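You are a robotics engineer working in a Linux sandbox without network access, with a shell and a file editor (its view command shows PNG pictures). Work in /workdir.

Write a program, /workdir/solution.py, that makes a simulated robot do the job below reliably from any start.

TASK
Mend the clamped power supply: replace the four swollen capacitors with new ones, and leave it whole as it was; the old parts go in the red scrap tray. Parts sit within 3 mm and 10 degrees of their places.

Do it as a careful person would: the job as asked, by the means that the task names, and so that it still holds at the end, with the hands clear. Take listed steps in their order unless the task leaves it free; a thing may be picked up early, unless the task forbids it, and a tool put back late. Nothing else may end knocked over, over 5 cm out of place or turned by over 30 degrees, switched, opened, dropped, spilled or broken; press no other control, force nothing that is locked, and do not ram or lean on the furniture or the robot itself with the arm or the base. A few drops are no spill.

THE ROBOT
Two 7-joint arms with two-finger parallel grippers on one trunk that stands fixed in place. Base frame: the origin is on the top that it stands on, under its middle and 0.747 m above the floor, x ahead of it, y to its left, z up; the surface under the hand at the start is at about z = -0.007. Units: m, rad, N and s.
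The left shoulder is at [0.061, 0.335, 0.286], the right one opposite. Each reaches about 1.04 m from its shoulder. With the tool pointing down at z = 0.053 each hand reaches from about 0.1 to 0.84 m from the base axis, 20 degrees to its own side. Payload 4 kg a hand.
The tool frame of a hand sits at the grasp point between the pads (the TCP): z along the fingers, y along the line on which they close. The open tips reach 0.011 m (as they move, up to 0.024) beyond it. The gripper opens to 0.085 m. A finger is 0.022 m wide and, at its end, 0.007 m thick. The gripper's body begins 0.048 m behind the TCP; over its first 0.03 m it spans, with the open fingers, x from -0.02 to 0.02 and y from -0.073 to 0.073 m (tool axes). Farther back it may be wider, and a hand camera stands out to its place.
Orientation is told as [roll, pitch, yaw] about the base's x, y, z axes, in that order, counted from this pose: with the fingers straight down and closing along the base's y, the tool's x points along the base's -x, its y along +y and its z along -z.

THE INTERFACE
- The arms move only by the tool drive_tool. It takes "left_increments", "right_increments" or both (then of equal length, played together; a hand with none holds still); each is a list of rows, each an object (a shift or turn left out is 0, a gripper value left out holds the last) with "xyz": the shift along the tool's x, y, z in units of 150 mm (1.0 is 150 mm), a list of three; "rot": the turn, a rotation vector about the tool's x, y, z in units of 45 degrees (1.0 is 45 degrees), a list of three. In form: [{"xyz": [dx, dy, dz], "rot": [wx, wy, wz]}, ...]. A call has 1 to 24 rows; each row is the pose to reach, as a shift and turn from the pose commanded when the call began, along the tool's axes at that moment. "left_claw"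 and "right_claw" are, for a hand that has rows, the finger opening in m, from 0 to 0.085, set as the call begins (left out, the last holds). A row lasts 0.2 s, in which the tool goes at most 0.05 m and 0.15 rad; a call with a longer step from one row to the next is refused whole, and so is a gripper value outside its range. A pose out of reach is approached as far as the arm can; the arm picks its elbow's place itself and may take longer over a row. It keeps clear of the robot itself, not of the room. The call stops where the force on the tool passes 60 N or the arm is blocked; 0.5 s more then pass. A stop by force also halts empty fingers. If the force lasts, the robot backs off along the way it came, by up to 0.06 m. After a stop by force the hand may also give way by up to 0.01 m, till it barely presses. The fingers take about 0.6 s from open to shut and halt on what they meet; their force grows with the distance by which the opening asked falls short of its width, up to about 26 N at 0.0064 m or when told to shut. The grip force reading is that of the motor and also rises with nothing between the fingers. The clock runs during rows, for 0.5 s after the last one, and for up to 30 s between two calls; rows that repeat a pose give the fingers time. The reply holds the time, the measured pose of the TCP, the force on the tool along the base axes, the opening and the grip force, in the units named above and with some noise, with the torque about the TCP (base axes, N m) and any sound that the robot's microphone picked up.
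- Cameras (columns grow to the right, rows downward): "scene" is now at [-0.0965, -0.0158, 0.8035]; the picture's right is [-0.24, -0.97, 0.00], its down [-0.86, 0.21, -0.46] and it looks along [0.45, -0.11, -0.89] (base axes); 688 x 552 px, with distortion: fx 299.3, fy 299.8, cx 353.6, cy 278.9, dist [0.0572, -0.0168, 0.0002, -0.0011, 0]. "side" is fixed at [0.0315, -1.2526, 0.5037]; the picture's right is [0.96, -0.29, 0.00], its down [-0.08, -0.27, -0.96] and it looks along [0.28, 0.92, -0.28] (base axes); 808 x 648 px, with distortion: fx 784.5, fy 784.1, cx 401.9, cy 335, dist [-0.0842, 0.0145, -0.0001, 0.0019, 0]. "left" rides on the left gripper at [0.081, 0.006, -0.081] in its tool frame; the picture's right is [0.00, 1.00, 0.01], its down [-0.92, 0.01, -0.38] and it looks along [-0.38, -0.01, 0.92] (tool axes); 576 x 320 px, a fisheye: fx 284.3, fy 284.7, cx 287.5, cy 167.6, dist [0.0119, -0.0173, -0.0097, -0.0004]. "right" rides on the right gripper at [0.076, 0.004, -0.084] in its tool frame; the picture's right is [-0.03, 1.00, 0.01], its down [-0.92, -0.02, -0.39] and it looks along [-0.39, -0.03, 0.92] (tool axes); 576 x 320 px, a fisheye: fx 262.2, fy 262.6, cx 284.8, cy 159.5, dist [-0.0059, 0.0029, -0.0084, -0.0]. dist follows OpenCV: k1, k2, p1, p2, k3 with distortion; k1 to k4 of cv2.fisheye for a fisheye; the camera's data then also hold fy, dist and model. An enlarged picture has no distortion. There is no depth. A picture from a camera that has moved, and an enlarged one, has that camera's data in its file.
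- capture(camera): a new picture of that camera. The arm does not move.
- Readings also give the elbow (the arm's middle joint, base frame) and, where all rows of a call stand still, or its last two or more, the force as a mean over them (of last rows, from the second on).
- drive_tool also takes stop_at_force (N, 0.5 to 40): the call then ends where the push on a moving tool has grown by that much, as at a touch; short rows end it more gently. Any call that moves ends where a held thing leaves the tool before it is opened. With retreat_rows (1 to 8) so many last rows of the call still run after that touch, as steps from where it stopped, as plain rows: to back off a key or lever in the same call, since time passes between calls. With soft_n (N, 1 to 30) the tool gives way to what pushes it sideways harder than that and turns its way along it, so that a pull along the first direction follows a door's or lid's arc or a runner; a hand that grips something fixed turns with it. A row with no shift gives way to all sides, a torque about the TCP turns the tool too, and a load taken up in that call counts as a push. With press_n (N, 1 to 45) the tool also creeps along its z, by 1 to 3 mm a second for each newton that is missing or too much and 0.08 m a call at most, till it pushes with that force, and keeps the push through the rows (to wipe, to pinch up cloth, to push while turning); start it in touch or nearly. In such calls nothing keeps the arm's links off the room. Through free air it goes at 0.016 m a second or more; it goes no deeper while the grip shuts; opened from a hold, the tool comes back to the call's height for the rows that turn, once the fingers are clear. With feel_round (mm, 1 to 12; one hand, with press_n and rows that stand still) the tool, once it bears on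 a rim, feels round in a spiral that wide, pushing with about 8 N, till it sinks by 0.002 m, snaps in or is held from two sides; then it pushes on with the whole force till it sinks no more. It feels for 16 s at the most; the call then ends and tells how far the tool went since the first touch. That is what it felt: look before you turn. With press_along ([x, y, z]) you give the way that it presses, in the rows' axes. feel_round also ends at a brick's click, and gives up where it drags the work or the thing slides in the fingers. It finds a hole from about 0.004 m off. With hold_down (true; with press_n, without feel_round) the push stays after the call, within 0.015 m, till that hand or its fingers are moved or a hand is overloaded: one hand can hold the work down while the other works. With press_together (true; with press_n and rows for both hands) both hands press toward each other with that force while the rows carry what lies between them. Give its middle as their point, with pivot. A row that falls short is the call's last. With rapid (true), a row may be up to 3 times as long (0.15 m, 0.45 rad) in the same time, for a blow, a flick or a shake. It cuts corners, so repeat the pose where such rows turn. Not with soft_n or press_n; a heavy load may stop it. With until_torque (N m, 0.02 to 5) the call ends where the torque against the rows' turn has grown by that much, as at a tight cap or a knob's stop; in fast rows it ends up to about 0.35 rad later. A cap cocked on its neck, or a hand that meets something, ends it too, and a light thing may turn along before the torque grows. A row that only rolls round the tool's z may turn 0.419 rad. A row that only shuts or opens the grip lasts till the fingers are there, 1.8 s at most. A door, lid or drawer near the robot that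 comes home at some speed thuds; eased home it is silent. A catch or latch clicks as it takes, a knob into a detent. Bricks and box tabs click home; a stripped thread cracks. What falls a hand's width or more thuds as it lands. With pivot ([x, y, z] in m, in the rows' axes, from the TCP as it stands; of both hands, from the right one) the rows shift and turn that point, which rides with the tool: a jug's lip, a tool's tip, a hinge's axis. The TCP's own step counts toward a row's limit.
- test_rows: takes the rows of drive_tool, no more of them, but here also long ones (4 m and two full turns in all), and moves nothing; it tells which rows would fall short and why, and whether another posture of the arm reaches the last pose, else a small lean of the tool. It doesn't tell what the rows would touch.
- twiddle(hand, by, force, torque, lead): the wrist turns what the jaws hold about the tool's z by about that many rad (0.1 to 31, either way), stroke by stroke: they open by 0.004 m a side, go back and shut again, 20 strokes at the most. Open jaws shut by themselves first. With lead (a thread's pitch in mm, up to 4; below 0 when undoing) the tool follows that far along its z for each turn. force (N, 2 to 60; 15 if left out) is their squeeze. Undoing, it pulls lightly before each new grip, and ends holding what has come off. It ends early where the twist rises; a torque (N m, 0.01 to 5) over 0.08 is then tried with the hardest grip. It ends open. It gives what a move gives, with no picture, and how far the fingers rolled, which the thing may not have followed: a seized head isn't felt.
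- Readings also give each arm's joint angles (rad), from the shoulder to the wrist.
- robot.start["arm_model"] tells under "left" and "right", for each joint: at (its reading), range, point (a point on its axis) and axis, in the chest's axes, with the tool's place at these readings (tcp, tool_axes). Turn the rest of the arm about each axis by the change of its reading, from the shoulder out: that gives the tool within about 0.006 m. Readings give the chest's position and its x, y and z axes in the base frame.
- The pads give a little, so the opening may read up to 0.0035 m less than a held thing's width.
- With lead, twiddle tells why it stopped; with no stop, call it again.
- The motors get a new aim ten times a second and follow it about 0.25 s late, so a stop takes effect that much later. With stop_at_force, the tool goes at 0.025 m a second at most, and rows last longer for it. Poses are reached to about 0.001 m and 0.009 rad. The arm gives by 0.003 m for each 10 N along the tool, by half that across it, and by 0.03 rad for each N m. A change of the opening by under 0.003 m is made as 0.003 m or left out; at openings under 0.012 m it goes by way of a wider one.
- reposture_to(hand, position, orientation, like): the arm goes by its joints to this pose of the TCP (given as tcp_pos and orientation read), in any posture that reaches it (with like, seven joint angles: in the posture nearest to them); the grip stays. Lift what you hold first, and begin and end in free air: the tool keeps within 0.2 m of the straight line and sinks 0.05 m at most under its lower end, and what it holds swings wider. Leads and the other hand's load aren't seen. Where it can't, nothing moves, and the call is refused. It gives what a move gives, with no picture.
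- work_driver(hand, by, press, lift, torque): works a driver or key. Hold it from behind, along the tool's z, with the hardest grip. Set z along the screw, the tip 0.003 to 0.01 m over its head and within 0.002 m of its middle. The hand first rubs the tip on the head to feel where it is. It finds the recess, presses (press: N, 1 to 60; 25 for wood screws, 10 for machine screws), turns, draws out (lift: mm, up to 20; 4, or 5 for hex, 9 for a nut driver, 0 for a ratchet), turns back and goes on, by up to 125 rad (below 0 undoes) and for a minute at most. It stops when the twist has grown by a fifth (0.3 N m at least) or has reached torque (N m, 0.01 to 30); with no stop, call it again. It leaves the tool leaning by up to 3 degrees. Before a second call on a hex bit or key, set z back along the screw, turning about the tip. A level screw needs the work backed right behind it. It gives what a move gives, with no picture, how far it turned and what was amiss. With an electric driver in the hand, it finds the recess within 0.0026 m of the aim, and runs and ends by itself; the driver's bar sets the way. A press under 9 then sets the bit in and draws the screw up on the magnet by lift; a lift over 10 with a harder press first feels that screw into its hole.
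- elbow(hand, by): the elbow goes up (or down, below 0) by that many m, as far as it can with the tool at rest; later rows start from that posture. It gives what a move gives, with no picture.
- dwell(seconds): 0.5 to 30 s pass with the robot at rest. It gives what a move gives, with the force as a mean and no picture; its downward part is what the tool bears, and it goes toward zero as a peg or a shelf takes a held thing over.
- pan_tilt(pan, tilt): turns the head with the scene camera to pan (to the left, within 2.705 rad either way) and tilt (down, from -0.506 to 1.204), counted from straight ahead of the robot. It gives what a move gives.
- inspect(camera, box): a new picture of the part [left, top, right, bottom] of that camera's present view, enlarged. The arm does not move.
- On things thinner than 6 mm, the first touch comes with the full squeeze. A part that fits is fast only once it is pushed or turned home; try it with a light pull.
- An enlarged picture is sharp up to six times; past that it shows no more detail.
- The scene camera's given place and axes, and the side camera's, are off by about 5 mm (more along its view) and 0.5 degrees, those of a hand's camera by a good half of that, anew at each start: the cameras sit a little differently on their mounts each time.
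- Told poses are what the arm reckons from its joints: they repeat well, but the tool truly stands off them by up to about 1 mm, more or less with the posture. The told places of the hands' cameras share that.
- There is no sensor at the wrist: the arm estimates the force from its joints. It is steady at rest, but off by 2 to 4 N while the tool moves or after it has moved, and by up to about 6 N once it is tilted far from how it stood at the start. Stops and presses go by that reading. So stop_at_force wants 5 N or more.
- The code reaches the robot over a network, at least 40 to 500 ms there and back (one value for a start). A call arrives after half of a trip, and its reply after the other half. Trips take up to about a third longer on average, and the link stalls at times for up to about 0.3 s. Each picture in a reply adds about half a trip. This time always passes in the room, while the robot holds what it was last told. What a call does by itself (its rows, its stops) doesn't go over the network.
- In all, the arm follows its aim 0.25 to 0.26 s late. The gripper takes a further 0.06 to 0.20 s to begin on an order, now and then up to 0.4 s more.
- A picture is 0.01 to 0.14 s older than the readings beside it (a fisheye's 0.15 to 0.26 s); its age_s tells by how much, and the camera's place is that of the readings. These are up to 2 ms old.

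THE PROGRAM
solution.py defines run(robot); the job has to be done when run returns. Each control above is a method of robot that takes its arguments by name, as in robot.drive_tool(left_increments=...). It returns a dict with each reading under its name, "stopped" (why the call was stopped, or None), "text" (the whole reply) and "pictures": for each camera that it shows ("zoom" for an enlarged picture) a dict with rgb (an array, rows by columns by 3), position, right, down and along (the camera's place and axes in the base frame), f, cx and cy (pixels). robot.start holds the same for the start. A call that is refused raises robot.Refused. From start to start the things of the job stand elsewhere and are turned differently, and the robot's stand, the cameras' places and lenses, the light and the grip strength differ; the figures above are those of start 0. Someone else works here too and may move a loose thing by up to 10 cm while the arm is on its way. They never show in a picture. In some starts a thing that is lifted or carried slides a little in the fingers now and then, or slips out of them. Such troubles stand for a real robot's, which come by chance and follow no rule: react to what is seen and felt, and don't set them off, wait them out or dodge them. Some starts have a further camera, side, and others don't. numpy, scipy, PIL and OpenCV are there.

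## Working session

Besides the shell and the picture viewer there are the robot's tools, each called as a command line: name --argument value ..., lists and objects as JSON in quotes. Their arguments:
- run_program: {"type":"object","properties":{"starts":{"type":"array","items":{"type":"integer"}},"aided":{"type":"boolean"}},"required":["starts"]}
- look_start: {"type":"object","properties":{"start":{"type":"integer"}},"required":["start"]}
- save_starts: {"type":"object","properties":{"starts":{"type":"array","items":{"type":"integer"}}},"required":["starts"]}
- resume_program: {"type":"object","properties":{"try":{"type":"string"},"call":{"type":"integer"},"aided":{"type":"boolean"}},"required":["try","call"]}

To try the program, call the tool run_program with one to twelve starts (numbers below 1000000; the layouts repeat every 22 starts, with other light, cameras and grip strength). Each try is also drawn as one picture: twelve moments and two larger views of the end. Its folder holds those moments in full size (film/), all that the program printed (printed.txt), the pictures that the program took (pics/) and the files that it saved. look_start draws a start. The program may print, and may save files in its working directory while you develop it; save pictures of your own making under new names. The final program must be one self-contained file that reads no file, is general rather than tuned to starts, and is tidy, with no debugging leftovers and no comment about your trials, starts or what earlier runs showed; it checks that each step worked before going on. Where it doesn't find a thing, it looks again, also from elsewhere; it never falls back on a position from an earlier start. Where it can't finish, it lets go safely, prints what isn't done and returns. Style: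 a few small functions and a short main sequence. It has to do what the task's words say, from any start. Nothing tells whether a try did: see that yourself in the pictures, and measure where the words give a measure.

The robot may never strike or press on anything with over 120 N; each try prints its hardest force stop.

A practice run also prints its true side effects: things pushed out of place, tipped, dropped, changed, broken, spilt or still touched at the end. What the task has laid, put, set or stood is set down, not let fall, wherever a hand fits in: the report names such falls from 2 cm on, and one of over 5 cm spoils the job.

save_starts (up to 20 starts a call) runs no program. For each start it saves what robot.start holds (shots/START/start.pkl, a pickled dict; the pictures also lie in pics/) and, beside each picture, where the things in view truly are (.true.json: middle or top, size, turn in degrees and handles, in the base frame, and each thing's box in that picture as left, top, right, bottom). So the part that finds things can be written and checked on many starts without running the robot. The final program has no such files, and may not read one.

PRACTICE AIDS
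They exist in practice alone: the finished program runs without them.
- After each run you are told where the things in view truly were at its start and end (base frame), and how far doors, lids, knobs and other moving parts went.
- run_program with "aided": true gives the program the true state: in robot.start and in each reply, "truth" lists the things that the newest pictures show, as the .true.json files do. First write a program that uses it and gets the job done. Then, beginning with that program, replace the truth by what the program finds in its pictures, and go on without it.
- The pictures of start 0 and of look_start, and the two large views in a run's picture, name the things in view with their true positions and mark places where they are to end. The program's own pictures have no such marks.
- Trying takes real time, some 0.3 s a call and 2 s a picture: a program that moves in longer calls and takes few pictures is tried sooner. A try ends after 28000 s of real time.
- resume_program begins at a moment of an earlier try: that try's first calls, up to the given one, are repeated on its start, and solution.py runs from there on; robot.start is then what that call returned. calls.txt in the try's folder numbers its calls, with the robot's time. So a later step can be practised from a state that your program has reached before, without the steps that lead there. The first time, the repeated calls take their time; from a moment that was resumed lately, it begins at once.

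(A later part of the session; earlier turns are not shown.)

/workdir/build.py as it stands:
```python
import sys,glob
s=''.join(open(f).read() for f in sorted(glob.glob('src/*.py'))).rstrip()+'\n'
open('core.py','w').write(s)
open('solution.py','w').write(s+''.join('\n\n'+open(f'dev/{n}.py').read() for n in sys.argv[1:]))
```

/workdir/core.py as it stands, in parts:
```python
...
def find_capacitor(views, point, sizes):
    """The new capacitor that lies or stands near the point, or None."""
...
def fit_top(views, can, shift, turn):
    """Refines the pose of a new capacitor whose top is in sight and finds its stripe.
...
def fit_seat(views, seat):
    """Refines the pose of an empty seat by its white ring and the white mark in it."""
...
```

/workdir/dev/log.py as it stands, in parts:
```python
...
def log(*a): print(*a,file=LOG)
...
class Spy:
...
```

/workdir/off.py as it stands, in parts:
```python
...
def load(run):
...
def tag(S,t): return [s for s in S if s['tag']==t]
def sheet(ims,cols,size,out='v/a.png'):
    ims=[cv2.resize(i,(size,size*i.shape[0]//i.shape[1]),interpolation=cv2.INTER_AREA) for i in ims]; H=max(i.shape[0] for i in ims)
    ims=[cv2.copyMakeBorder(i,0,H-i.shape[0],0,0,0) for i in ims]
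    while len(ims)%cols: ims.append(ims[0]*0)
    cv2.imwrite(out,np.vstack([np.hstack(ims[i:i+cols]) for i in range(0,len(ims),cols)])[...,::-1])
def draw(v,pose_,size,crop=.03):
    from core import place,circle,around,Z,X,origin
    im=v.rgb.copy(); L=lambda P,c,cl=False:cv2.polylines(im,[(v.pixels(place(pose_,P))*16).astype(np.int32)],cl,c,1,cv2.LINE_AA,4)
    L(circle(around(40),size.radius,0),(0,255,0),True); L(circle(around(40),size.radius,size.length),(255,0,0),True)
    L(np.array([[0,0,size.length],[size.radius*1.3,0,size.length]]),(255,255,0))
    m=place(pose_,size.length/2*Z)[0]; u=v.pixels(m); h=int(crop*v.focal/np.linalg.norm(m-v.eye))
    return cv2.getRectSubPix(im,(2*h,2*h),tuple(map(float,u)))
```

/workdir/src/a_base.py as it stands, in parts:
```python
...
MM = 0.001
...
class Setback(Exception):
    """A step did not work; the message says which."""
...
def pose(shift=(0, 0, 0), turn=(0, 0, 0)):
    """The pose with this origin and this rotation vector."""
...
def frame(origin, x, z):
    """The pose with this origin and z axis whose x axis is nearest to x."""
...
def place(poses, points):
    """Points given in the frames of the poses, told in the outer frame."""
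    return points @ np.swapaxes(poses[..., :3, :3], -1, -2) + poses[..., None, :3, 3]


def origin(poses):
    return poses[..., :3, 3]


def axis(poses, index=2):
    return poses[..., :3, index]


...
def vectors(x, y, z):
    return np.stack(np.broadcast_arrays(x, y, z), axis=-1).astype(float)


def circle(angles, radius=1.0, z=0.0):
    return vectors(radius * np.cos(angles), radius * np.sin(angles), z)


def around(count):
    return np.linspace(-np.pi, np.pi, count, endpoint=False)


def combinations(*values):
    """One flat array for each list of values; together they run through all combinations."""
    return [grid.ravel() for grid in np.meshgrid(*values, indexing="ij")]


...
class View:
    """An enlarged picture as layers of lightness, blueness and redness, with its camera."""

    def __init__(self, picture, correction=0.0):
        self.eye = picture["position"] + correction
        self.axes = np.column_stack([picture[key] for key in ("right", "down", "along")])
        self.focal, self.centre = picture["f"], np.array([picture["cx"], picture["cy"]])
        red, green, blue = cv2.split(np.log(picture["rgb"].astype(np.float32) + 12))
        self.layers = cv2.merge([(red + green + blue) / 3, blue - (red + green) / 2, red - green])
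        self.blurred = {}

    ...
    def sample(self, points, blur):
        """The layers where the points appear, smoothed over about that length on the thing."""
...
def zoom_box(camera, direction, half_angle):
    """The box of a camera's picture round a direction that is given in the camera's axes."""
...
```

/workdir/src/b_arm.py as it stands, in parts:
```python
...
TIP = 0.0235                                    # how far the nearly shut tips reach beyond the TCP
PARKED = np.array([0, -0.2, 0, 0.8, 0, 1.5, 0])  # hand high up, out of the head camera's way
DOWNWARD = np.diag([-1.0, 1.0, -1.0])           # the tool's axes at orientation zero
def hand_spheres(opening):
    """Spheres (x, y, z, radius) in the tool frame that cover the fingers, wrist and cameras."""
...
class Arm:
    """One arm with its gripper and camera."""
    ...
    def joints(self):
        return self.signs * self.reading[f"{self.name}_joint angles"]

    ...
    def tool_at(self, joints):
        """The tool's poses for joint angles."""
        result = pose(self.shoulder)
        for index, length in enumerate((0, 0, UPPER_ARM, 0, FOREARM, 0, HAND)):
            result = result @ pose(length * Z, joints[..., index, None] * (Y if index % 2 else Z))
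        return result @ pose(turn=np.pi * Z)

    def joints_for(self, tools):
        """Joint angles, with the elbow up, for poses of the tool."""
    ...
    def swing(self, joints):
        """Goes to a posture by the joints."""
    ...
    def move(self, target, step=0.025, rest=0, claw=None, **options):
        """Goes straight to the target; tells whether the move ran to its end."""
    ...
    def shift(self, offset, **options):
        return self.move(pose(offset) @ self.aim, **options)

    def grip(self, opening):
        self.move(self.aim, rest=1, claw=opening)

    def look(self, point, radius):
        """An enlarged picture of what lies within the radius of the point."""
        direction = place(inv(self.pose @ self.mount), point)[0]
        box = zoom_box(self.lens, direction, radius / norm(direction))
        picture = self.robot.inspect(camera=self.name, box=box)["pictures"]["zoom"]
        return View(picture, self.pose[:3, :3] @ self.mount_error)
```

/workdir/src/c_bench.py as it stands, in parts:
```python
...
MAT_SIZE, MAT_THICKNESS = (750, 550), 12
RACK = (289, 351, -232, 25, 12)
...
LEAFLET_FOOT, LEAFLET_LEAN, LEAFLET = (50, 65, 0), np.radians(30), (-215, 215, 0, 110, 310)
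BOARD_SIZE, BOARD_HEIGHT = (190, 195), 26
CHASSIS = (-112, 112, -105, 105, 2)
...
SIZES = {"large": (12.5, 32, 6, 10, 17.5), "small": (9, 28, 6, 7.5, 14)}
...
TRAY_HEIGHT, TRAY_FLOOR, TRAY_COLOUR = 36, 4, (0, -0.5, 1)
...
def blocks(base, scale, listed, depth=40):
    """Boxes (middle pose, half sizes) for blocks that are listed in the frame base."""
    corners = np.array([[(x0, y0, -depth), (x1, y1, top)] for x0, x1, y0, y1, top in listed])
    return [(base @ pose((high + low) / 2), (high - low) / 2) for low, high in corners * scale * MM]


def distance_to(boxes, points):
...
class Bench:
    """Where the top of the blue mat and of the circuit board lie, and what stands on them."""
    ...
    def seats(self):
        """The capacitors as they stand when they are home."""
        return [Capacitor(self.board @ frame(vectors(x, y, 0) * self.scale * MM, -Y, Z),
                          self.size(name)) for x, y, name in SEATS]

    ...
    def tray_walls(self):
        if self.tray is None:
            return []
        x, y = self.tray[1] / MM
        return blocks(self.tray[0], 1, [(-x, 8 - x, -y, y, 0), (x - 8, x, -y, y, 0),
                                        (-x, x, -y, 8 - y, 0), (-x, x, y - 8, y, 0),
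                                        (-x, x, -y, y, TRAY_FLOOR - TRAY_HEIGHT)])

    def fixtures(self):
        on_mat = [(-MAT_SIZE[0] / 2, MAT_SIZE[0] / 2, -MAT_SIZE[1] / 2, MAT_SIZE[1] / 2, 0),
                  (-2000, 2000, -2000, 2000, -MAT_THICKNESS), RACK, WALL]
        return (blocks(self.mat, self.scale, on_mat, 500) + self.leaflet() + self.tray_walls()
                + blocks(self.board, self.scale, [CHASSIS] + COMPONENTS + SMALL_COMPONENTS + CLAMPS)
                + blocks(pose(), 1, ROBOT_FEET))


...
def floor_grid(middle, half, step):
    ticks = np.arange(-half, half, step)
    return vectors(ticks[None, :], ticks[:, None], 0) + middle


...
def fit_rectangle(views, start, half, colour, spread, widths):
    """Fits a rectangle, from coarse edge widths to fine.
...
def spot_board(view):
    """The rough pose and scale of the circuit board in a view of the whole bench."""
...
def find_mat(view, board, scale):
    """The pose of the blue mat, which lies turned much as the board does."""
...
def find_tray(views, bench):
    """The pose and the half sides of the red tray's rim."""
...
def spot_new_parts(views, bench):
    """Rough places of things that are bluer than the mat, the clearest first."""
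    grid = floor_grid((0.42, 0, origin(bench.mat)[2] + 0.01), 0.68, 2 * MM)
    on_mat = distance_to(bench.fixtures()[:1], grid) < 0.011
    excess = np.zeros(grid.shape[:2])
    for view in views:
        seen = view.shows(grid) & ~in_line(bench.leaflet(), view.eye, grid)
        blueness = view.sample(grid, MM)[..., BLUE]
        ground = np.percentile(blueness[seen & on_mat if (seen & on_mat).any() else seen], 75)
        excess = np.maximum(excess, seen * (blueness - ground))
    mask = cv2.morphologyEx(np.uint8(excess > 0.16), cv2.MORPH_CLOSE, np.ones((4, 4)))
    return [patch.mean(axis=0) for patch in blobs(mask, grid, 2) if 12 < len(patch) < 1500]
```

```bash
cd /workdir && python - <<'E'
s=open('/workdir/src/c_bench.py').read()
s=s.replace('''    mask = cv2.morphologyEx(np.uint8(excess > 0.16)''','''    warm = blocks(bench.mat, bench.scale, [RACK[:4] + (50,)]) + blocks(bench.board, bench.scale, [(-95, 95, -98, 98, 50)])
    excess += 0.25 * (distance_to(warm, grid) < -8 * MM)
    mask = cv2.morphologyEx(np.uint8(excess > 0.16)''').replace("excess = np.zeros(grid.shape[:2])","excess = np.full(grid.shape[:2], -1.0)").replace("seen * (blueness - ground))","np.where(seen, blueness - ground, -1))")
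s=s.replace("BOARD_SIZE, BOARD_HEIGHT = (190, 195), 26","BOARD_SIZE, BOARD_HEIGHT = (191.7, 196.8), 26")
open('/workdir/src/c_bench.py','w').write(s)
E
cat > src/e_cell.py <<'E'
# ---------------------------------------------------------------- moving about and looking

def downward(point, leans=(0, 0.25, 0.5), yaws=16):
    """Tool poses at the point with the fingers down, turned and leaning all ways."""
    yaw, lean, way = combinations(around(yaws), leans, around(8))
    keep = (lean > 0) | (way == 0)
    return pose(point, circle(way, lean)[keep]) @ frame(0, circle(yaw[keep]), -Z)


def backed(tools, *distances):
    """For each tool pose, those that lie so far back along its fingers."""
    return tools[..., None, :, :] @ pose(-np.outer(distances, Z))


def clearance(boxes, tools, opening):
    spheres = hand_spheres(opening)
    return (distance_to(boxes, place(tools, spheres[:, :3])) - spheres[:, 3]).min(axis=-1)


def lean_of(tools):
    return np.arccos(np.clip(-axis(tools)[..., 2], -1, 1))


def comfort(arm, courses):
    """How well each course (a few tool poses) suits the arm: 0 at best, under -3 if not at all."""
    ease = arm.ease(courses).min(axis=-1)
    way = np.abs(arm.joints_for(courses[:, 0]) - arm.joints).max(axis=-1)
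    return 4 * np.minimum(ease - 0.25, 0) - 5 * (ease < 0.03) - 0.08 * way


class Cell:
    """The robot together with what it knows of the bench."""

    def __init__(self, robot):
        self.robot = robot
        self.arms = [Arm(robot, "left"), Arm(robot, "right")]
        self.head_error = pose()
        self.bench = None
        self.loose = []

    def other(self, arm):
        return self.arms[arm is self.arms[0]]

    def obstacles(self, besides=None):
        return self.bench.fixtures() + [
            can.box() for can in self.bench.seats() + self.loose
            if besides is None or norm(can.point(0.5) - besides.point(0.5)) > 8 * MM]

    def free_spot(self):
        """A clear place on the mat that both hands reach."""
        half = np.multiply(MAT_SIZE, self.bench.scale * MM / 2) - 0.07
        spots = place(self.bench.mat, vectors(*combinations(*np.linspace(-half, half, 40).T), 0))
        room = np.minimum(distance_to(self.obstacles()[2:], spots), 0.085)
        stretch = np.max([abs(norm(spots - arm.shoulder, axis=1) - 0.58) for arm in self.arms], axis=0)
        return spots[np.argmax(room - 0.15 * stretch)]

    def choose(self, courses, opening, arms=None, besides=None, wanted=0.015, bonus=0.0):
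        """The best arm and course (by its index) for room, reach and an upright hand; its merit."""
        room = clearance(self.obstacles(besides), courses, opening).min(axis=-1)
        merit = bonus + 2 * np.minimum(room / wanted - 1, 0) - 3 * (room < 0) - lean_of(courses[:, 0])
        merits = np.array([merit + comfort(arm, courses) for arm in arms or self.arms])
        hand, index = np.unravel_index(merits.argmax(), merits.shape)
        return (arms or self.arms)[hand], index, merits.max()

    def park(self, *arms):
        for arm in arms:
            if np.abs(arm.joints - PARKED)[:6].max() > 0.1:
                self.travel(arm, arm.tool_at(np.append(PARKED[:6], arm.joints[6] / 2)), False)

    def travel(self, arm, target, alone=True):
        """Takes the hand to a far pose by the lowest way that is clear; the other one parks."""
        if alone:
            self.park(self.other(arm))
        start, goal = ends = np.array([arm.joints, arm.joints_for(target)])
        boxes = self.obstacles() if self.bench else []
        needed = min(0.03, *clearance(boxes, arm.tool_at(ends), arm.opening) - 3 * MM)
        for share in (0, 0.04, 0.08, 0.16, 0.3, 0.5, 0.8):
            raised = ends + share * (PARKED - ends) * [0, 1, 1, 1, 0, 1, 0]
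            stops = [start, *(raised if share else []), goal]
            way = arm.tool_at(np.linspace(stops[:-1], stops[1:], 25))
            if clearance(boxes, way, arm.opening).min() >= needed:
                break
        for stop in stops[1:]:
            arm.swing(stop)

    def head_views(self, tiles):
        """Views of the bench from the head, cut into so many tiles each way."""
        self.park(*self.arms)
        self.robot.pan_tilt(pan=-0.1, tilt=1.05)
        lens, half, views = self.robot.start["pictures"]["scene"], np.array([0.8, 0.62]) / tiles, []
        for tile in product(range(1 - tiles, tiles, 2), repeat=2):
            box = zoom_box(lens, np.append(0.9 * half * tile, 1), half)
            views.append(View(self.robot.inspect(camera="scene", box=box)["pictures"]["zoom"],
                              self.head_error))
        return views

    def close_views(self, point, radius=0.045, distance=0.1):
        """Views of a point from three sides, by the hand that gets there most easily."""
        stations = pose(distance * (0.45 * X - Z) - vectors([0.015, 0.115, 0.115], [0, 0.07, -0.07], 0))
        courses = downward(point, yaws=12)[:, None] @ stations
        arm, index, _ = self.choose(courses, 0.085, wanted=0.025)
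        self.travel(arm, courses[index, 0])
        views = []
        for station in courses[index]:
            arm.move(station, rest=2, claw=0.085)
            views.append(arm.look(point, radius))
        return views


def calibrate_camera(cell, arm):
    """Finds how far the hand's camera sits off its told place, from a view of the shut pads."""
    courses = downward(cell.free_spot(), (0, 0.25))[:, None] @ pose((0.04, 0, -0.09))
    cell.travel(arm, courses[cell.choose(courses, 0.085, [arm])[1], 0])
    arm.move(arm.aim, rest=6, claw=0)
    told = arm.pose @ frame(np.multiply(PADS_MIDDLE, MM), Z, X)
    seen, _, contrast = fit_rectangle([arm.look(origin(told), 0.04)], told, np.multiply(PADS_SIZE, MM / 2),
                                      None, (0.002, 0.002, 0.002, 0.003, 0), (1.5 * MM, 0.6 * MM, 0.25 * MM))
    if contrast < 0.5:
        raise Setback(f"the {arm.name} camera doesn't show the pads")
    arm.mount_error += origin(told - seen) @ arm.pose[:3, :3]


def survey(cell):
    """Maps the bench: roughly from the head, then exactly with the hands' cameras."""
    overview, = cell.head_views(1)
    board, scale = spot_board(overview)
    cell.bench = Bench(find_mat(overview, board, scale), board, scale)
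    cell.bench.tray = find_tray([overview], cell.bench)
    for arm in reversed(cell.arms):
        calibrate_camera(cell, arm)
    half = np.multiply(BOARD_SIZE, scale * MM / 2)
    board, factor, contrast = fit_rectangle(cell.close_views(origin(board), 0.16, 0.19), board, half, -2 * Y,
                                            (0.01, 0.01, 0.01, 0.02, 0.03), (8 * MM, 2.5 * MM, 0.8 * MM))
    if contrast < 0.35:
        raise Setback("the circuit board can't be measured")
    seen, _, _ = fit_rectangle([overview], board, half * factor, -2 * Y, (0.01, 0.01, 0, 0.02, 0),
                               (10 * MM, 4 * MM, 1.5 * MM))
    correction = board @ inv(seen)
    cell.head_error = correction @ cell.head_error
    cell.bench = Bench(correction @ find_mat(overview, seen, scale * factor), board @ pose(1.5 * MM * Z),
                       scale * factor, cell.bench.tray)
    cell.bench.mat = cell.bench.mat @ pose(1.5 * MM * Z)
    cell.bench.tray = find_tray(cell.close_views(origin(cell.bench.tray[0]), 0.16, 0.17), cell.bench)


E
cat > src/f_work.py <<'E'
# ---------------------------------------------------------------- handling

def holds(arm, size):
    return abs(arm.opening - 2 * size.radius + MM) < 3.5 * MM


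def check_hold(arm, size):
    if not holds(arm, size):
        raise Setback(f"the {arm.name} hand doesn't hold the capacitor")


def top_grips(can, yaws, depth):
    """Tool poses that take the can along its axis, with the tips so far down from its top."""
    return can.pose @ frame((can.size.length - depth + TIP) * Z, circle(yaws), -Z)


def grasp(arm, target, opening):
    """Closes in along the fingers, feeling for anything in the way, and grips."""
    arm.move(backed(target, 0.028)[0], claw=opening, rest=1)
    arm.move(target, step=4 * MM, stop_at_force=8)
    if norm(origin(arm.pose - target)) > 3 * MM:
        arm.move(backed(target, 0.06)[0])
        raise Setback("something is in the fingers' way")
    arm.grip(0)


def set_down(arm, ground):
    """Lowers what the hand holds till it touches, lets go and draws the hand back."""
    fall = place(arm.aim, TIP * Z)[0, 2] - ground
    arm.shift(-max(fall - 0.06, 0) * Z)
    arm.shift(-min(fall, 0.06) * Z, step=3 * MM, stop_at_force=6)
    arm.grip(arm.opening + 12 * MM)
    arm.move(backed(arm.aim, 0.015)[0], step=5 * MM)
    arm.shift(0.06 * Z)


def lay_aside(cell, arm):
    """Puts what the hand holds down on a clear part of the mat."""
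    spot = cell.free_spot()
    courses = backed(downward(spot + 0.04 * Z, (0, 0.2)), 0.07, 0)
    cell.travel(arm, courses[cell.choose(courses, 0.05, [arm])[1], 0])
    set_down(arm, spot[2])
    return spot + 0.01 * Z


def pull_out(cell, seat):
    """Pulls the swollen capacitor straight out of its seat; gives the arm that holds it."""
    opening = 2 * seat.size.radius + 13 * MM
    courses = backed(top_grips(seat, around(24), 17 * MM), 0.06, 0)
    reach = [arm.ease(downward(origin(cell.bench.tray[0]) + 0.1 * Z)).max() > 0.1 for arm in cell.arms]
    arm, index, _ = cell.choose(courses, opening, [a for a, ok in zip(cell.arms, reach) if ok], seat, 4 * MM)
    cell.travel(arm, courses[index, 0])
    grasp(arm, courses[index, 1], opening)
    check_hold(arm, seat.size)
    arm.shift(12 * MM * Z, step=3 * MM)
    arm.move(courses[index, 0], rest=1)
    check_hold(arm, seat.size)
    return arm


def scrap(cell, arm, size):
    """Sets the old capacitor in the hand down on a free part of the tray's floor."""
    for _ in range(4):
        rim, half = cell.bench.tray
        tools = downward(origin(rim))
        courses = np.stack([tools @ pose((-0.03, 0, -0.12)), pose(0.03 * Z) @ tools], axis=1)
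        cell.travel(arm, courses[cell.choose(courses, arm.opening, [arm])[1], 0])
        arm.move(arm.aim)
        check_hold(arm, size)
        view = arm.look(origin(rim), 0.16)
        seen, _, contrast = fit_rectangle([view], rim, half, TRAY_COLOUR, (0.04, 0.04, 0, 0.2, 0),
                                          (25 * MM, 8 * MM, 2 * MM))
        cell.bench.tray = seen, half
        if contrast > 0.3 and norm(origin(seen - rim)) < 0.02:
            break
    else:
        raise Setback("the scrap tray is not to be found")
    floor = place(seen, floor_grid((TRAY_FLOOR - TRAY_HEIGHT) * MM * Z, half[0], MM))
    redness = view.sample(floor, MM) @ TRAY_COLOUR
    free = (redness > 0.7 * np.percentile(redness, 70)) & (distance_to(cell.bench.tray_walls()[:4], floor) > 0)
    spot = floor.reshape(-1, 3)[np.minimum(cv2.distanceTransform(np.uint8(free), cv2.DIST_L2, 5), 30).argmax()]
    arm.shift((spot - place(arm.aim, 0.04 * Z)[0]) * [1, 1, 0])
    check_hold(arm, size)
    set_down(arm, spot[2])


def side_grips(can, heights, inset, pitches):
    """Tool poses that grip the can across, with a point of the pads on its axis at these heights.

    That point lies just behind the tips and by the inset toward the can's top.
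    """
    height, roll, pitch, flip, depth = combinations(heights, around(24), pitches, (0, np.pi), (4 * MM, 6 * MM))
    level = frame(origin(can.pose), Z + 0.01 * X, axis(can.pose))
    return (level @ pose(vectors(0, 0, height), vectors(0, 0, roll)) @ frame(0, Z, -X)
            @ pose(turn=vectors(0, pitch, 0))
            @ pose(vectors(-inset * np.cos(pitch), 0, depth - TIP), vectors(0, 0, flip)))


def plan_pick(cell, can, fitters):
    """The best way to pick the can up: its merit, its kind, the arm, the tool's pose, the opening.

    Taken by the "top" it can be fitted at once, by the "foot" it can be passed on to one of the
    fitting hands; otherwise it has to be laid "aside" and taken anew.
    """
    size, width = can.size, 2 * can.size.radius
    endways = side_grips(can, [(size.length - size.pin_length) / 2], 0, [0]) @ pose(turn=np.pi / 2 * Z)
    kinds = [(0.0, "top", fitters, top_grips(can, around(24), TOP_DEPTH), width),
             (0.0, "foot", [cell.other(arm) for arm in fitters],
              side_grips(can, [5 * MM], 6 * MM, (0, 0.2, 0.4, 0.7, 1.2, np.pi / 2)), width),
             (-1.6, "aside", None, side_grips(can, np.linspace(-0.1, 1.1, 5) * size.length, 0,
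                                              (-1.2, -0.5, -0.25, 0, 0.25, 0.5, 1.2)), width),
             (-2.2, "aside", None, np.vstack([endways @ pose(x * MM * X) for x in (-6, 0, 6)]),
              size.length + size.pin_length)]
    plans = []
    for (worth, kind, arms, tools, span), gap in product(kinds, (4.5 * MM, 2.5 * MM)):
        tools = tools[lean_of(tools) < 0.75]
        if len(tools) and arms != []:
            arm, index, merit = cell.choose(backed(tools, 0.07, 0.03, 0.012, 0), span + 2 * gap, arms, can, 4 * MM)
            plans.append((merit + worth + 600 * (gap - 4.5 * MM), kind, arm, tools[index], span + 2 * gap))
    return max(plans, key=lambda plan: plan[0])


def find_new_parts(cell):
    """Brings the list of the loose new capacitors up to date."""
    points = spot_new_parts(cell.head_views(2), cell.bench)
    points = [point for point in points if min(norm((point - seat.point(0))[:2]) for seat in cell.bench.seats()) > 0.04]
    cell.loose = [can for can in cell.loose
                  if any(norm((point - can.point(0.5))[:2]) < 0.016 for point in points)]
    for point in points:
        if all(norm((point - can.point(0.5))[:2]) > 0.016 for can in cell.loose):
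            examine(cell, point)


def examine(cell, point):
    can = find_capacitor(cell.close_views(point), point, [cell.bench.size(name) for name in SIZES])
    if can:
        cell.loose = [known for known in cell.loose if norm(known.point(0.5) - can.point(0.5)) > 0.012] + [can]
    return can


def pick_up(cell, seat):
    """Picks up a new capacitor for the seat; gives the arm, the kind of grip and the can as held."""
    uprights = backed(top_grips(seat, around(12), TOP_DEPTH), 0, 0.06)
    fitters = [arm for arm in cell.arms if np.median(arm.ease(uprights).min(axis=1)) > 0.12]
    find_new_parts(cell)
    for _ in range(4):
        plans = [(*plan_pick(cell, can, fitters), can) for can in cell.loose if can.size == seat.size]
        if not plans:
            raise Setback(f"no new {seat.size.name} capacitor is to be found")
        merit, kind, arm, target, opening, can = max(plans, key=lambda plan: plan[0])
        cell.travel(arm, backed(target, 0.07)[0])
        cell.loose.remove(can)
        if kind == "top":
            return arm, take_by_top(arm, can, seat)
        grasp(arm, target, opening)
        arm.move(backed(target, 0.012)[0], step=4 * MM)
        arm.move(backed(target, 0.09)[0], rest=1)
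        if kind == "foot":
            check_hold(arm, can.size)
            return cell.other(arm), hand_over(cell, arm, replace(can, pose=inv(target) @ can.pose), seat)
        examine(cell, lay_aside(cell, arm))
    raise Setback("the new capacitor can't be taken by its foot")


def plan_meeting(cell, giver, held):
    """Poses of the two tools in which the free hand has the can's top between its fingers."""
    taker = cell.other(giver)
    takes = top_grips(held, around(12), TOP_DEPTH)
    mine, theirs = hand_spheres(giver.opening), hand_spheres(giver.opening + 0.016)
    mine, theirs = mine[mine[:, 3] > 9 * MM], theirs[theirs[:, 3] > 9 * MM]
    turned = takes[:, None] @ pose(turn=np.outer((-0.4, 0, 0.4), Z))
    gaps = norm(place(turned, theirs[:, :3])[..., None, :] - mine[:, :3], axis=-1) - mine[:, 3] - theirs[:, 3:]
    gaps = gaps.min(axis=(1, 2, 3))
    takes = takes[gaps >= min(gaps.max(), 0.012)]
    apart = np.arccos(-axis(held.pose)[2])
    x, y, z, heading, share = combinations((0.32, 0.38, 0.44), (-0.05, 0.03, 0.11, 0.19), (0.1, 0.14, 0.19),
                                           (-0.4, 0, 0.4), (0.35, 0.5, 0.65))
    across = circle(heading + np.sign(taker.shoulder[1]) * np.pi / 2)
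    tops = [np.sin(tilt)[:, None] * across + np.cos(tilt)[:, None] * Z
            for tilt in (apart * (1 - share), np.pi - apart * share)]
    gives = frame(vectors(x, y, z + origin(cell.bench.mat)[2]), tops[1] + 0.05 * X, tops[0]) @ inv(
        frame(held.point(1), Z + 0.05 * X, axis(held.pose)))
    boxes = cell.obstacles()
    merit = -2 * z[:, None]
    for arm, courses in ((giver, gives[:, None, None]), (taker, backed(gives[:, None] @ takes, 0.06, 0))):
        room = clearance(boxes, courses, 0.045).min(axis=-1)
        merit = merit + 100 * np.minimum(room - 0.03, 0) + 4 * np.minimum(arm.ease(courses).min(axis=-1) - 0.45, 0)
    place_index, take_index = np.unravel_index(merit.argmax(), merit.shape)
    return gives[place_index], gives[place_index] @ takes[take_index]


def take_by_top(arm, can, seat):
    """Grips the can ahead of the hand by its top, so that the wrist can turn its stripe to the mark.

    Gives the can in the tool's frame.
    """
    start, views, opening = arm.aim, [], 2 * can.size.radius + 14 * MM
    for side in (0.025, -0.025):
        arm.move(start @ pose((-0.02, side, 0)), rest=2, claw=0.06)
        views.append(arm.look(can.point(0.7), 0.035))
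    seen, score, clearness = fit_top(views, can, 3 * MM, 0.08)
    if score < 0.6:
        raise Setback("the capacitor's top is not where it should be")
    facing = axis(start, 0) @ seen.pose[:3, :3]
    turns = np.array([0, 0.2, -0.2, 0.4, -0.4])
    yaws = np.arctan2(facing[1], facing[0]) + turns
    wrist_room = arm.limits[1, 6] - np.abs(arm.joints_for(top_grips(seat, yaws, TOP_DEPTH))[:, 6])
    target = top_grips(seen, yaws[np.minimum(wrist_room, 0.3).argmax()], TOP_DEPTH)
    arm.move(backed(target, 0.04)[0], claw=opening)
    grasp(arm, target, opening)
    check_hold(arm, can.size)
    return replace(seen, pose=inv(target) @ seen.pose)


def hand_over(cell, giver, held, seat):
    """Passes the can to the other hand; gives it in that tool's frame."""
    taker = cell.other(giver)
    give, take = plan_meeting(cell, giver, held)
    cell.travel(giver, give)
    check_hold(giver, held.size)
    taker.grip(0.06)
    cell.travel(taker, backed(take, 0.06)[0], alone=False)
    taken = take_by_top(taker, replace(held, pose=giver.pose @ held.pose), seat)
    giver.grip(2 * held.size.radius + 12 * MM)
    giver.move(backed(give, 0.07)[0])
    return taken


def press_home(cell, arm, held, seat):
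    """Sets the can's pins into the seat's holes, stripe to the mark, and presses it home."""
    cell.travel(arm, pose(0.045 * Z) @ seat.pose @ inv(held.pose))
    seat_views = []
    for offset in ((0, 0, 0), (-0.01, 0.03, 0), (-0.01, -0.03, 0)):
        arm.move(pose(0.045 * Z) @ seat.pose @ inv(held.pose) @ pose(offset), rest=2)
        seat_views.append(arm.look(origin(seat.pose), 0.03))
    check_hold(arm, seat.size)
    seat, contrast = fit_seat(seat_views, seat)
    for height in (0.03, 0.012):
        arm.move(pose(height * Z) @ seat.pose @ inv(held.pose), rest=2)
        can = replace(held, pose=arm.pose @ held.pose)
        can, score, clearness = fit_top([arm.look(can.point(0.5), 0.03)], can, 1.5 * MM, 0.04)
        held = replace(can, pose=inv(arm.pose) @ can.pose)
    home = seat.pose @ inv(held.pose)
    arm.move(pose(0.009 * Z) @ home, step=3 * MM, rest=1)
    arm.shift(origin(home - arm.pose) * [1, 1, 0], rest=1)
    arm.look(origin(seat.pose), 0.03)
    arm.shift(-0.011 * Z, step=MM, stop_at_force=6)
    arm.move(arm.aim, rest=4, press_n=20, feel_round=3)
    arm.look(origin(seat.pose), 0.03)
    arm.move(arm.aim, rest=6, press_n=35)
    arm.look(origin(seat.pose), 0.03)
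    arm.grip(2 * seat.size.radius + 12 * MM)
    arm.shift(0.06 * Z, rest=2)
    fit_top([arm.look(seat.point(0.5), 0.03)], seat, 1.5 * MM, 0.04)


E
python - <<'E'
import re
s=open('/workdir/src/a_base.py').read()
s=s.replace('''correction=0.0):
        self.eye = picture["position"] + correction
        self.axes = np.column_stack([picture[key] for key in ("right", "down", "along")])''','''correction=np.eye(4)):
        camera = correction @ frame(picture["position"], picture["right"], picture["along"])
        self.eye, self.axes = origin(camera), camera[:3, :3]''')
open('/workdir/src/a_base.py','w').write(s)
s=open('/workdir/src/b_arm.py').read()
s=s.replace("View(picture, self.pose[:3, :3] @ self.mount_error)","View(picture, pose(self.pose[:3, :3] @ self.mount_error))")
s=s.replace("PARKED = ","PADS_MIDDLE, PADS_SIZE = (11.5, 0, 2.8), (33.6, 11.5)  # mm; the shut pads' side toward the camera\nTOP_DEPTH = 0.014\nPARKED = ")
open('/workdir/src/b_arm.py','w').write(s)
s=open('/workdir/dev/log.py').read()
s=s.replace("correction=0.0","correction=np.eye(4)")
s+='''def brief(v):
    if isinstance(v,Capacitor): return f'<{v.size.name} {origin(v.pose)*1e3} z{(axis(v.pose)*100).round().astype(int)} x{(axis(v.pose,0)*100).round().astype(int)}>'
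    if isinstance(v,Arm): return v.name
    if isinstance(v,np.ndarray) and v.shape==(4,4): return f'{origin(v)*1e3} z{(axis(v)*100).round().astype(int)} x{(axis(v,0)*100).round().astype(int)}'
    if isinstance(v,np.ndarray): return str(v*1e3)
    if isinstance(v,(list,tuple)): return '('+', '.join(map(brief,v))+')'
    return f'{v:.3f}' if isinstance(v,float) else str(v)
def trace(name,store=False):
    f=globals()[name]
    def g(*a,**k):
        if not store: log('>>',name)
        o=f(*a,**k); log('<<',name,brief(o))
        if store: keep(name,args=a,out=o,now=SPY[0].truth)
        return o
    globals()[name]=g
SPY=[]
for n in 'fit_top fit_seat find_capacitor spot_new_parts find_tray fit_rectangle'.split(): trace(n,True)
for n in 'plan_pick plan_meeting pull_out scrap press_home lay_aside take_by_top'.split(): trace(n)
'''
open('/workdir/dev/log.py','w').write(s)
E
cat > dev/mech.py <<'E'
def run(robot):
    robot=Spy(robot); SPY.append(robot); keep('truth',truth=robot.start.get('truth'))
    try:
        c=Cell(robot); survey(c); keep('bench',bench=c.bench,head=c.head_error); log('BENCH',brief(list(vars(c.bench).values())))
        for seat in c.bench.seats(): scrap(c,pull_out(c,seat),seat.size)
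        for seat in c.bench.seats(): press_home(c,*pick_up(c,seat),seat)
        c.park(*c.arms)
    except Exception: log(traceback.format_exc())
E
python build.py log mech
```

```text
(no output)
```

run_program --starts '[26,31,38]' --aided true

```text
start 26: the program ran to its end; ended at 316 s after 180 calls; force stops 0; side effects: pb new2 is still touched; picture: runs/012_start26/film.png
truly, at the start (base frame, m): new capacitor middle [0.431, -0.14, 0.018], turned -22.0 degrees; new capacitor middle [0.152, -0.184, 0.018], turned 175.0 degrees; new capacitor middle [0.353, -0.418, 0.002], turned -104.0 degrees; new capacitor middle [0.253, -0.027, 0.015], turned 43.0 degrees; swollen capacitor middle [0.28, -0.118, 0.046], turned -94.0 degrees; swollen capacitor middle [0.337, -0.122, 0.046], turned -94.0 degrees; swollen capacitor middle [0.232, -0.221, 0.043], turned -94.0 degrees; swollen capacitor middle [0.284, -0.224, 0.043], turned -94.0 degrees; red scrap tray top [0.341, 0.174, 0.01], turned 95.0 degrees; capacitor leaflet middle [0.58, -0.096, 0.133], turned -94.0 degrees; blue job board middle [0.422, -0.034, 0.006], turned -94.0 degrees; red scrap tray middle [0.341, 0.174, 0.024], turned 95.0 degrees; clamped power supply middle [0.288, -0.163, 0.029], turned -94.0 degrees
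truly, at the end (base frame, m): new capacitor middle [0.337, -0.123, 0.044], turned -94.0 degrees; new capacitor middle [0.151, -0.183, 0.108], turned 99.0 degrees; new capacitor middle [0.353, -0.418, 0.002], turned -104.0 degrees; new capacitor middle [0.254, -0.026, 0.015], turned 44.0 degrees; swollen capacitor middle [0.368, 0.143, 0.028], turned -92.0 degrees; swollen capacitor middle [0.318, 0.134, 0.029], turned -70.0 degrees; swollen capacitor middle [0.385, 0.167, 0.019], turned 63.0 degrees; swollen capacitor middle [0.336, 0.155, 0.019], turned 15.0 degrees; red scrap tray top [0.341, 0.174, 0.01], turned 95.0 degrees; clamped power supply middle [0.288, -0.163, 0.029], turned -94.0 degrees; blue job board middle [0.422, -0.034, 0.006], turned -94.0 degrees; red scrap tray middle [0.341, 0.174, 0.024], turned 95.0 degrees; capacitor leaflet middle [0.58, -0.096, 0.133], turned -94.0 degrees

start 31: the program ran to its end; ended at 20 s after 8 calls; force stops 0; side effects: none; picture: runs/012_start31/film.png
truly, at the start (base frame, m): new capacitor middle [0.168, 0.14, 0.011], turned -17.0 degrees; new capacitor middle [0.239, 0.15, 0.011], turned 72.0 degrees; new capacitor middle [0.342, -0.136, 0.019], turned 155.0 degrees; new capacitor middle [0.118, 0.085, 0.007], turned -142.0 degrees; swollen capacitor middle [0.413, 0.001, 0.048], turned -177.0 degrees; swollen capacitor middle [0.416, -0.054, 0.048], turned -177.0 degrees; swollen capacitor middle [0.311, 0.033, 0.046], turned -177.0 degrees; swollen capacitor middle [0.313, -0.016, 0.046], turned -177.0 degrees; red scrap tray top [0.687, -0.022, 0.014], turned 86.0 degrees; capacitor leaflet middle [0.469, -0.278, 0.142], turned -177.0 degrees; blue job board middle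 [0.508, -0.123, 0.01], turned -177.0 degrees; clamped power supply middle [0.371, -0.013, 0.033], turned -177.0 degrees; red scrap tray middle [0.687, -0.022, 0.029], turned 86.0 degrees
truly, at the end (base frame, m): new capacitor middle [0.168, 0.14, 0.011], turned -17.0 degrees; new capacitor middle [0.239, 0.15, 0.011], turned 72.0 degrees; new capacitor middle [0.342, -0.136, 0.019], turned 155.0 degrees; new capacitor middle [0.118, 0.085, 0.007], turned -142.0 degrees; swollen capacitor middle [0.413, 0.001, 0.048], turned -177.0 degrees; swollen capacitor middle [0.416, -0.054, 0.048], turned -177.0 degrees; swollen capacitor middle [0.311, 0.033, 0.046], turned -177.0 degrees; swollen capacitor middle [0.313, -0.016, 0.046], turned -177.0 degrees; red scrap tray top [0.687, -0.022, 0.014], turned 86.0 degrees; clamped power supply middle [0.371, -0.013, 0.033], turned -177.0 degrees; blue job board middle [0.508, -0.123, 0.01], turned -177.0 degrees; red scrap tray middle [0.687, -0.022, 0.029], turned 86.0 degrees; capacitor leaflet middle [0.469, -0.278, 0.142], turned -177.0 degrees

start 38: the program ran to its end; ended at 232 s after 130 calls; force stops 0; side effects: pb new1 is still touched; picture: runs/012_start38/film.png
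truly, at the start (base frame, m): new capacitor middle [0.502, -0.089, 0.016], turned -68.0 degrees; new capacitor middle [0.307, -0.379, 0.011], turned -71.0 degrees; new capacitor middle [0.149, -0.226, 0.009], turned 27.0 degrees; new capacitor middle [0.205, -0.164, 0.013], turned -177.0 degrees; swollen capacitor middle [0.34, -0.076, 0.044], turned -90.0 degrees; swollen capacitor middle [0.398, -0.076, 0.044], turned -90.0 degrees; swollen capacitor middle [0.301, -0.183, 0.042], turned -90.0 degrees; swollen capacitor middle [0.352, -0.183, 0.042], turned -90.0 degrees; red scrap tray top [0.359, 0.242, 0.007], turned 94.0 degrees; clamped power supply middle [0.352, -0.121, 0.027], turned -90.0 degrees; blue job board middle [0.476, 0.02, 0.004], turned -90.0 degrees; capacitor leaflet middle [0.64, -0.029, 0.134], turned -90.0 degrees; red scrap tray middle [0.359, 0.242, 0.02], turned 94.0 degrees
truly, at the end (base frame, m): new capacitor middle [0.496, -0.095, 0.105], turned -57.0 degrees; new capacitor middle [0.307, -0.379, 0.011], turned -71.0 degrees; new capacitor middle [0.149, -0.226, 0.009], turned 27.0 degrees; new capacitor middle [0.204, -0.164, 0.013], turned -178.0 degrees; swollen capacitor middle [0.378, 0.215, 0.026], turned -36.0 degrees; swollen capacitor middle [0.325, 0.224, 0.026], turned -83.0 degrees; swollen capacitor middle [0.307, 0.269, 0.016], turned -91.0 degrees; swollen capacitor middle [0.371, 0.271, 0.016], turned 56.0 degrees; red scrap tray top [0.359, 0.242, 0.007], turned 94.0 degrees; blue job board middle [0.476, 0.02, 0.004], turned -90.0 degrees; capacitor leaflet middle [0.64, -0.029, 0.134], turned -90.0 degrees; clamped power supply middle [0.352, -0.121, 0.027], turned -90.0 degrees; red scrap tray middle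 [0.359, 0.242, 0.02], turned 94.0 degrees
```

```bash
cd /workdir && for s in 31 38 26; do tail -n 22 runs/012_start$s/log.txt | grep -v "^  " | cut -c1-230 | tail -4; echo; done; sed -n '/<< plan_meeting/,/>> plan_pick/p' runs/012_start26/log.txt | grep -v inspect | cut -c1-330 | head -40
```

```text
<run_path>.Setback: the right arm can't get there (it found no way there; nothing moved)



Traceback (most recent call last):
<run_path>.Setback: the left arm can't get there (it found no way there; nothing moved)



Traceback (most recent call last):
<run_path>.Setback: the left arm can't get there (it found no way there; nothing moved)


<< plan_meeting ([439.  152.1 146.2] z[  5  52 -85] x[ 0 85 52], [440.  198.1 151.5] z[  0 -85 -52] x[ 46  46 -76])
#130 237 repos r [439.1 152.2 146. ] [  3  32 -90] F [ 1.1 -1.1  2.3] w 24.3 q3 -0.04   
#131 238 drive l [421.1 330.1 800.7] [-53  34 113] F [-0.4 -0.5  0.6] w 60.5 q3 0.02 {'left_claw': 0.06}  
#132 242 repos l [439.5 249.4 182.7] [  37  -49 -134] F [0.7 1.8 0.8] w 60.5 q3 0.0   
>> take_by_top
#133 244 drive l [452.8 234.  208. ] [  37  -49 -135] F [1.7 1.  0.7] w 60.5 q3 -0.01 {'left_claw': 0.06}  
#135 245 drive l [408.6 245.7 188. ] [  37  -49 -135] F [ 2.4 -0.7  1.1] w 60.5 q3 0.01 {'left_claw': 0.06}  
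<< fit_top (<large [433.7 161.1 137.4] z[19 95 24] x[-97  22 -11]>, 0.710, 0.6983732)
#137 247 drive l [449.4 238.2 156.8] [  57  -63 -162] F [1.3 0.3 1.2] w 38.4 q3 -0.08 {'left_claw': 0.0386}  
#138 248 drive l [446.2 226.5 153.7] [  57  -63 -161] F [1.6 0.  0.9] w 38.4 q3 -0.08 {'left_claw': 0.0386}  
#139 250 drive l [441.7 199.7 147.3] [  57  -63 -161] F [1.7 0.1 1.4] w 38.4 q3 -0.1 {'stop_at_force': 8}  
#140 252 drive l [441.9 199.9 147.3] [  57  -63 -161] F [2.3 0.  1.6] w 25.0 q3 -0.1 {'left_claw': 0.0}  
<< take_by_top <large [-0. -0. 41.] z[   0    0 -100] x[-28 -96   0]>
#141 253 drive r [438.9 152.3 146. ] [  3  32 -90] F [ 0.8 -0.8  2.9] w 36.5 q3 -0.04 {'right_claw': 0.0366}  
#142 254 drive r [435.3 115.2 205.1] [  3  32 -90] F [0.5 0.7 2.1] w 35.8 q3 0.03   
>> press_home
#143 257 repos r [ 420.7 -330.7  801.3] [  48   41 -121] F [ 4.5 -0.4  0.3] w 35.8 q3 0.02   
#144 258 repos l [461.  210.4 158.1] [  56  -58 -160] F [0.5 1.1 0.4] w 25.0 q3 -0.1   
#145 267 repos l [ 342.8 -133.4  144.3] [   2   -1 -111] F [0.8 0.5 0.1] w 25.0 q3 0.02   
#146 268 repos l [ 337.2 -122.8  118.6] [   0    0 -111] F [-0.2 -1.4  0.7] w 25.0 q3 0.02   
#147 269 drive l [ 337.2 -123.1  117.8] [   0    0 -111] F [-0.7 -1.7  0.6] w 25.0 q3 0.02   
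#149 270 drive l [ 361.4 -143.3  118.1] [   0    0 -111] F [0.1 0.1 0.6] w 25.0 q3 0.03   
#151 272 drive l [ 305.3 -121.4  118. ] [   0    0 -111] F [ 0.5 -1.1 -0.4] w 25.0 q3 0.03   
<< fit_seat (<large [ 337.4 -121.    31.9] z[  0   0 100] x[-100    8    0]>, 0.587)
#153 274 drive l [ 337.4 -120.5  102.8] [   0    0 -111] F [0.2 0.5 0.8] w 25.0 q3 0.03   
<< fit_top (<large [ 341.4 -111.6   63.9] z[-16 -33  93] x[ 2 94 34]>, 1.096, 0.20697874)
#155 279 drive l [ 332.5 -118.1   83.8] [ -2 -22 -22] F [0.2 0.2 0. ] w 25.0 q3 0.94   
<< fit_top (<large [ 337.5 -121.6   43.2] z[  0   1 100] x[  -8 -100    1]>, 1.215, 0.45263273)
#157 283 drive l [ 340.7 -115.5   81.3] [  -1  -22 -112] F [-0.4  1.   0.4] w 25.0 q3 0.16   
#158 284 drive l [ 340.5 -115.6   81.6] [  -1  -22 -112] F [-0.5  1.   0.3] w 25.0 q3 0.16   
#160 287 drive l [ 339.9 -116.6   75.9] [  -1  -22 -112] F [ 0.5 -1.5  1.2] w 25.0 q3 0.15 {'stop_at_force': 6} stopped in row 11 (left hand): the force on the tool changed by as much as was asked; the commanded pose now lies on the row's line, as far along as the tool go 
#161 290 drive l [ 339.1 -118.6   70.4] [  -2  -20 -112] F [ 1.3 -1.4  0.6] w 24.3 q3 0.18 {'press_n': 20, 'feel_round': 3} stopped in row 5 (left hand): it sank and bears again, or is held from two sides; the commanded pose is now the measured one {'the left tool went since the first touch': [-0.0011, -0.0014, -0.005], 'heard':
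#163 293 drive l [ 337.9 -121.9   63.1] [  -2  -20 -111] F [-2.8 16.1 29. ] w 24.3 q3 0.17 {'press_n': 35}  
#165 294 drive l [ 337.9 -121.7   63.1] [  -2  -20 -111] F [0.8 0.5 1. ] w 37.1 q3 0.17 {'left_claw': 0.0366}  
#166 296 drive l [ 335.2 -125.8  108.6] [  -2  -20 -112] F [ 0.4 -0.3  0.2] w 37.1 q3 0.21   
<< fit_top (<large [ 337.1 -121.2   30.2] z[  0  -6 100] x[-100    8    0]>, 1.363, 0.33227754)
<< press_home None
#168 300 repos l [420.6 330.1 801. ] [  50   39 -118] F [-0.8  1.   0.2] w 37.1 q3 0.01   
<< spot_new_parts ([ 162.5 -180.9   16.6], [257.  -22.   16.6], [ 350.1 -407.4   16.6], [ 373.  -121.7   16.6], [ 364.  -136.1   16.6])
>> plan_pick
```

```bash
cd /workdir && for s in 31 38 26; do grep -B3 REFUSED runs/012_start$s/log.txt | cut -c1-200; echo; done; grep -o "'heard.*" runs/012_start26/log.txt | tr '\n' ' '; python -c "
from off import *
S=load('012_start26'); ims=[]
for s in tag(S,'fit_top'):
    for v in s['args'][0]: ims.append(draw(v,s['out'][0].pose,s['out'][0].size,.026))
ims.append(tag(S,'fit_seat')[0]['args'][0][0].rgb)
sheet(ims,3,400)"
```

```text
#6 19 drive r [494.8  11.6  95.6] [  0   0 -23] F [ 0.3 -1.3  0.9] w 0.0 q3 0.01 {'right_claw': 0.0}  
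#7 inspect right
<< fit_rectangle ([485.2  17.4  88.1] z[-92  38   0] x[   0    0 -100], 1.000, 0.792)
REFUSED reposture_to it found no way there; nothing moved

#129 232 drive l [ 484.1 -102.8  123.5] [   0    5 -146] F [ 1.4 -0.9  0.2] w 24.7 q3 0.02   
>> plan_meeting
<< plan_meeting ([452.3  61.5 175.9] z[-29 -80 -52] x[-20 -48  85], [438.1  25.4 201.8] z[ 20  48 -85] x[-49 -71 -51])
REFUSED reposture_to it found no way there; nothing moved

#179 316 drive l [ 136.6 -185.5  125.5] [   0    1 -171] F [ 0.5 -0.4 -0.4] w 24.3 q3 0.01   
>> plan_meeting
<< plan_meeting ([451.7  59.7 178. ] z[-29 -80 -52] x[-20 -48  85], [438.1  25.4 204.7] z[ 20  48 -85] x[-35 -78 -52])
REFUSED reposture_to it found no way there; nothing moved

'heard': 'pop'} 'heard': 'pop'} 'heard': 'pop'} 'heard': 'pop'} 'heard': 'snap'} 
```

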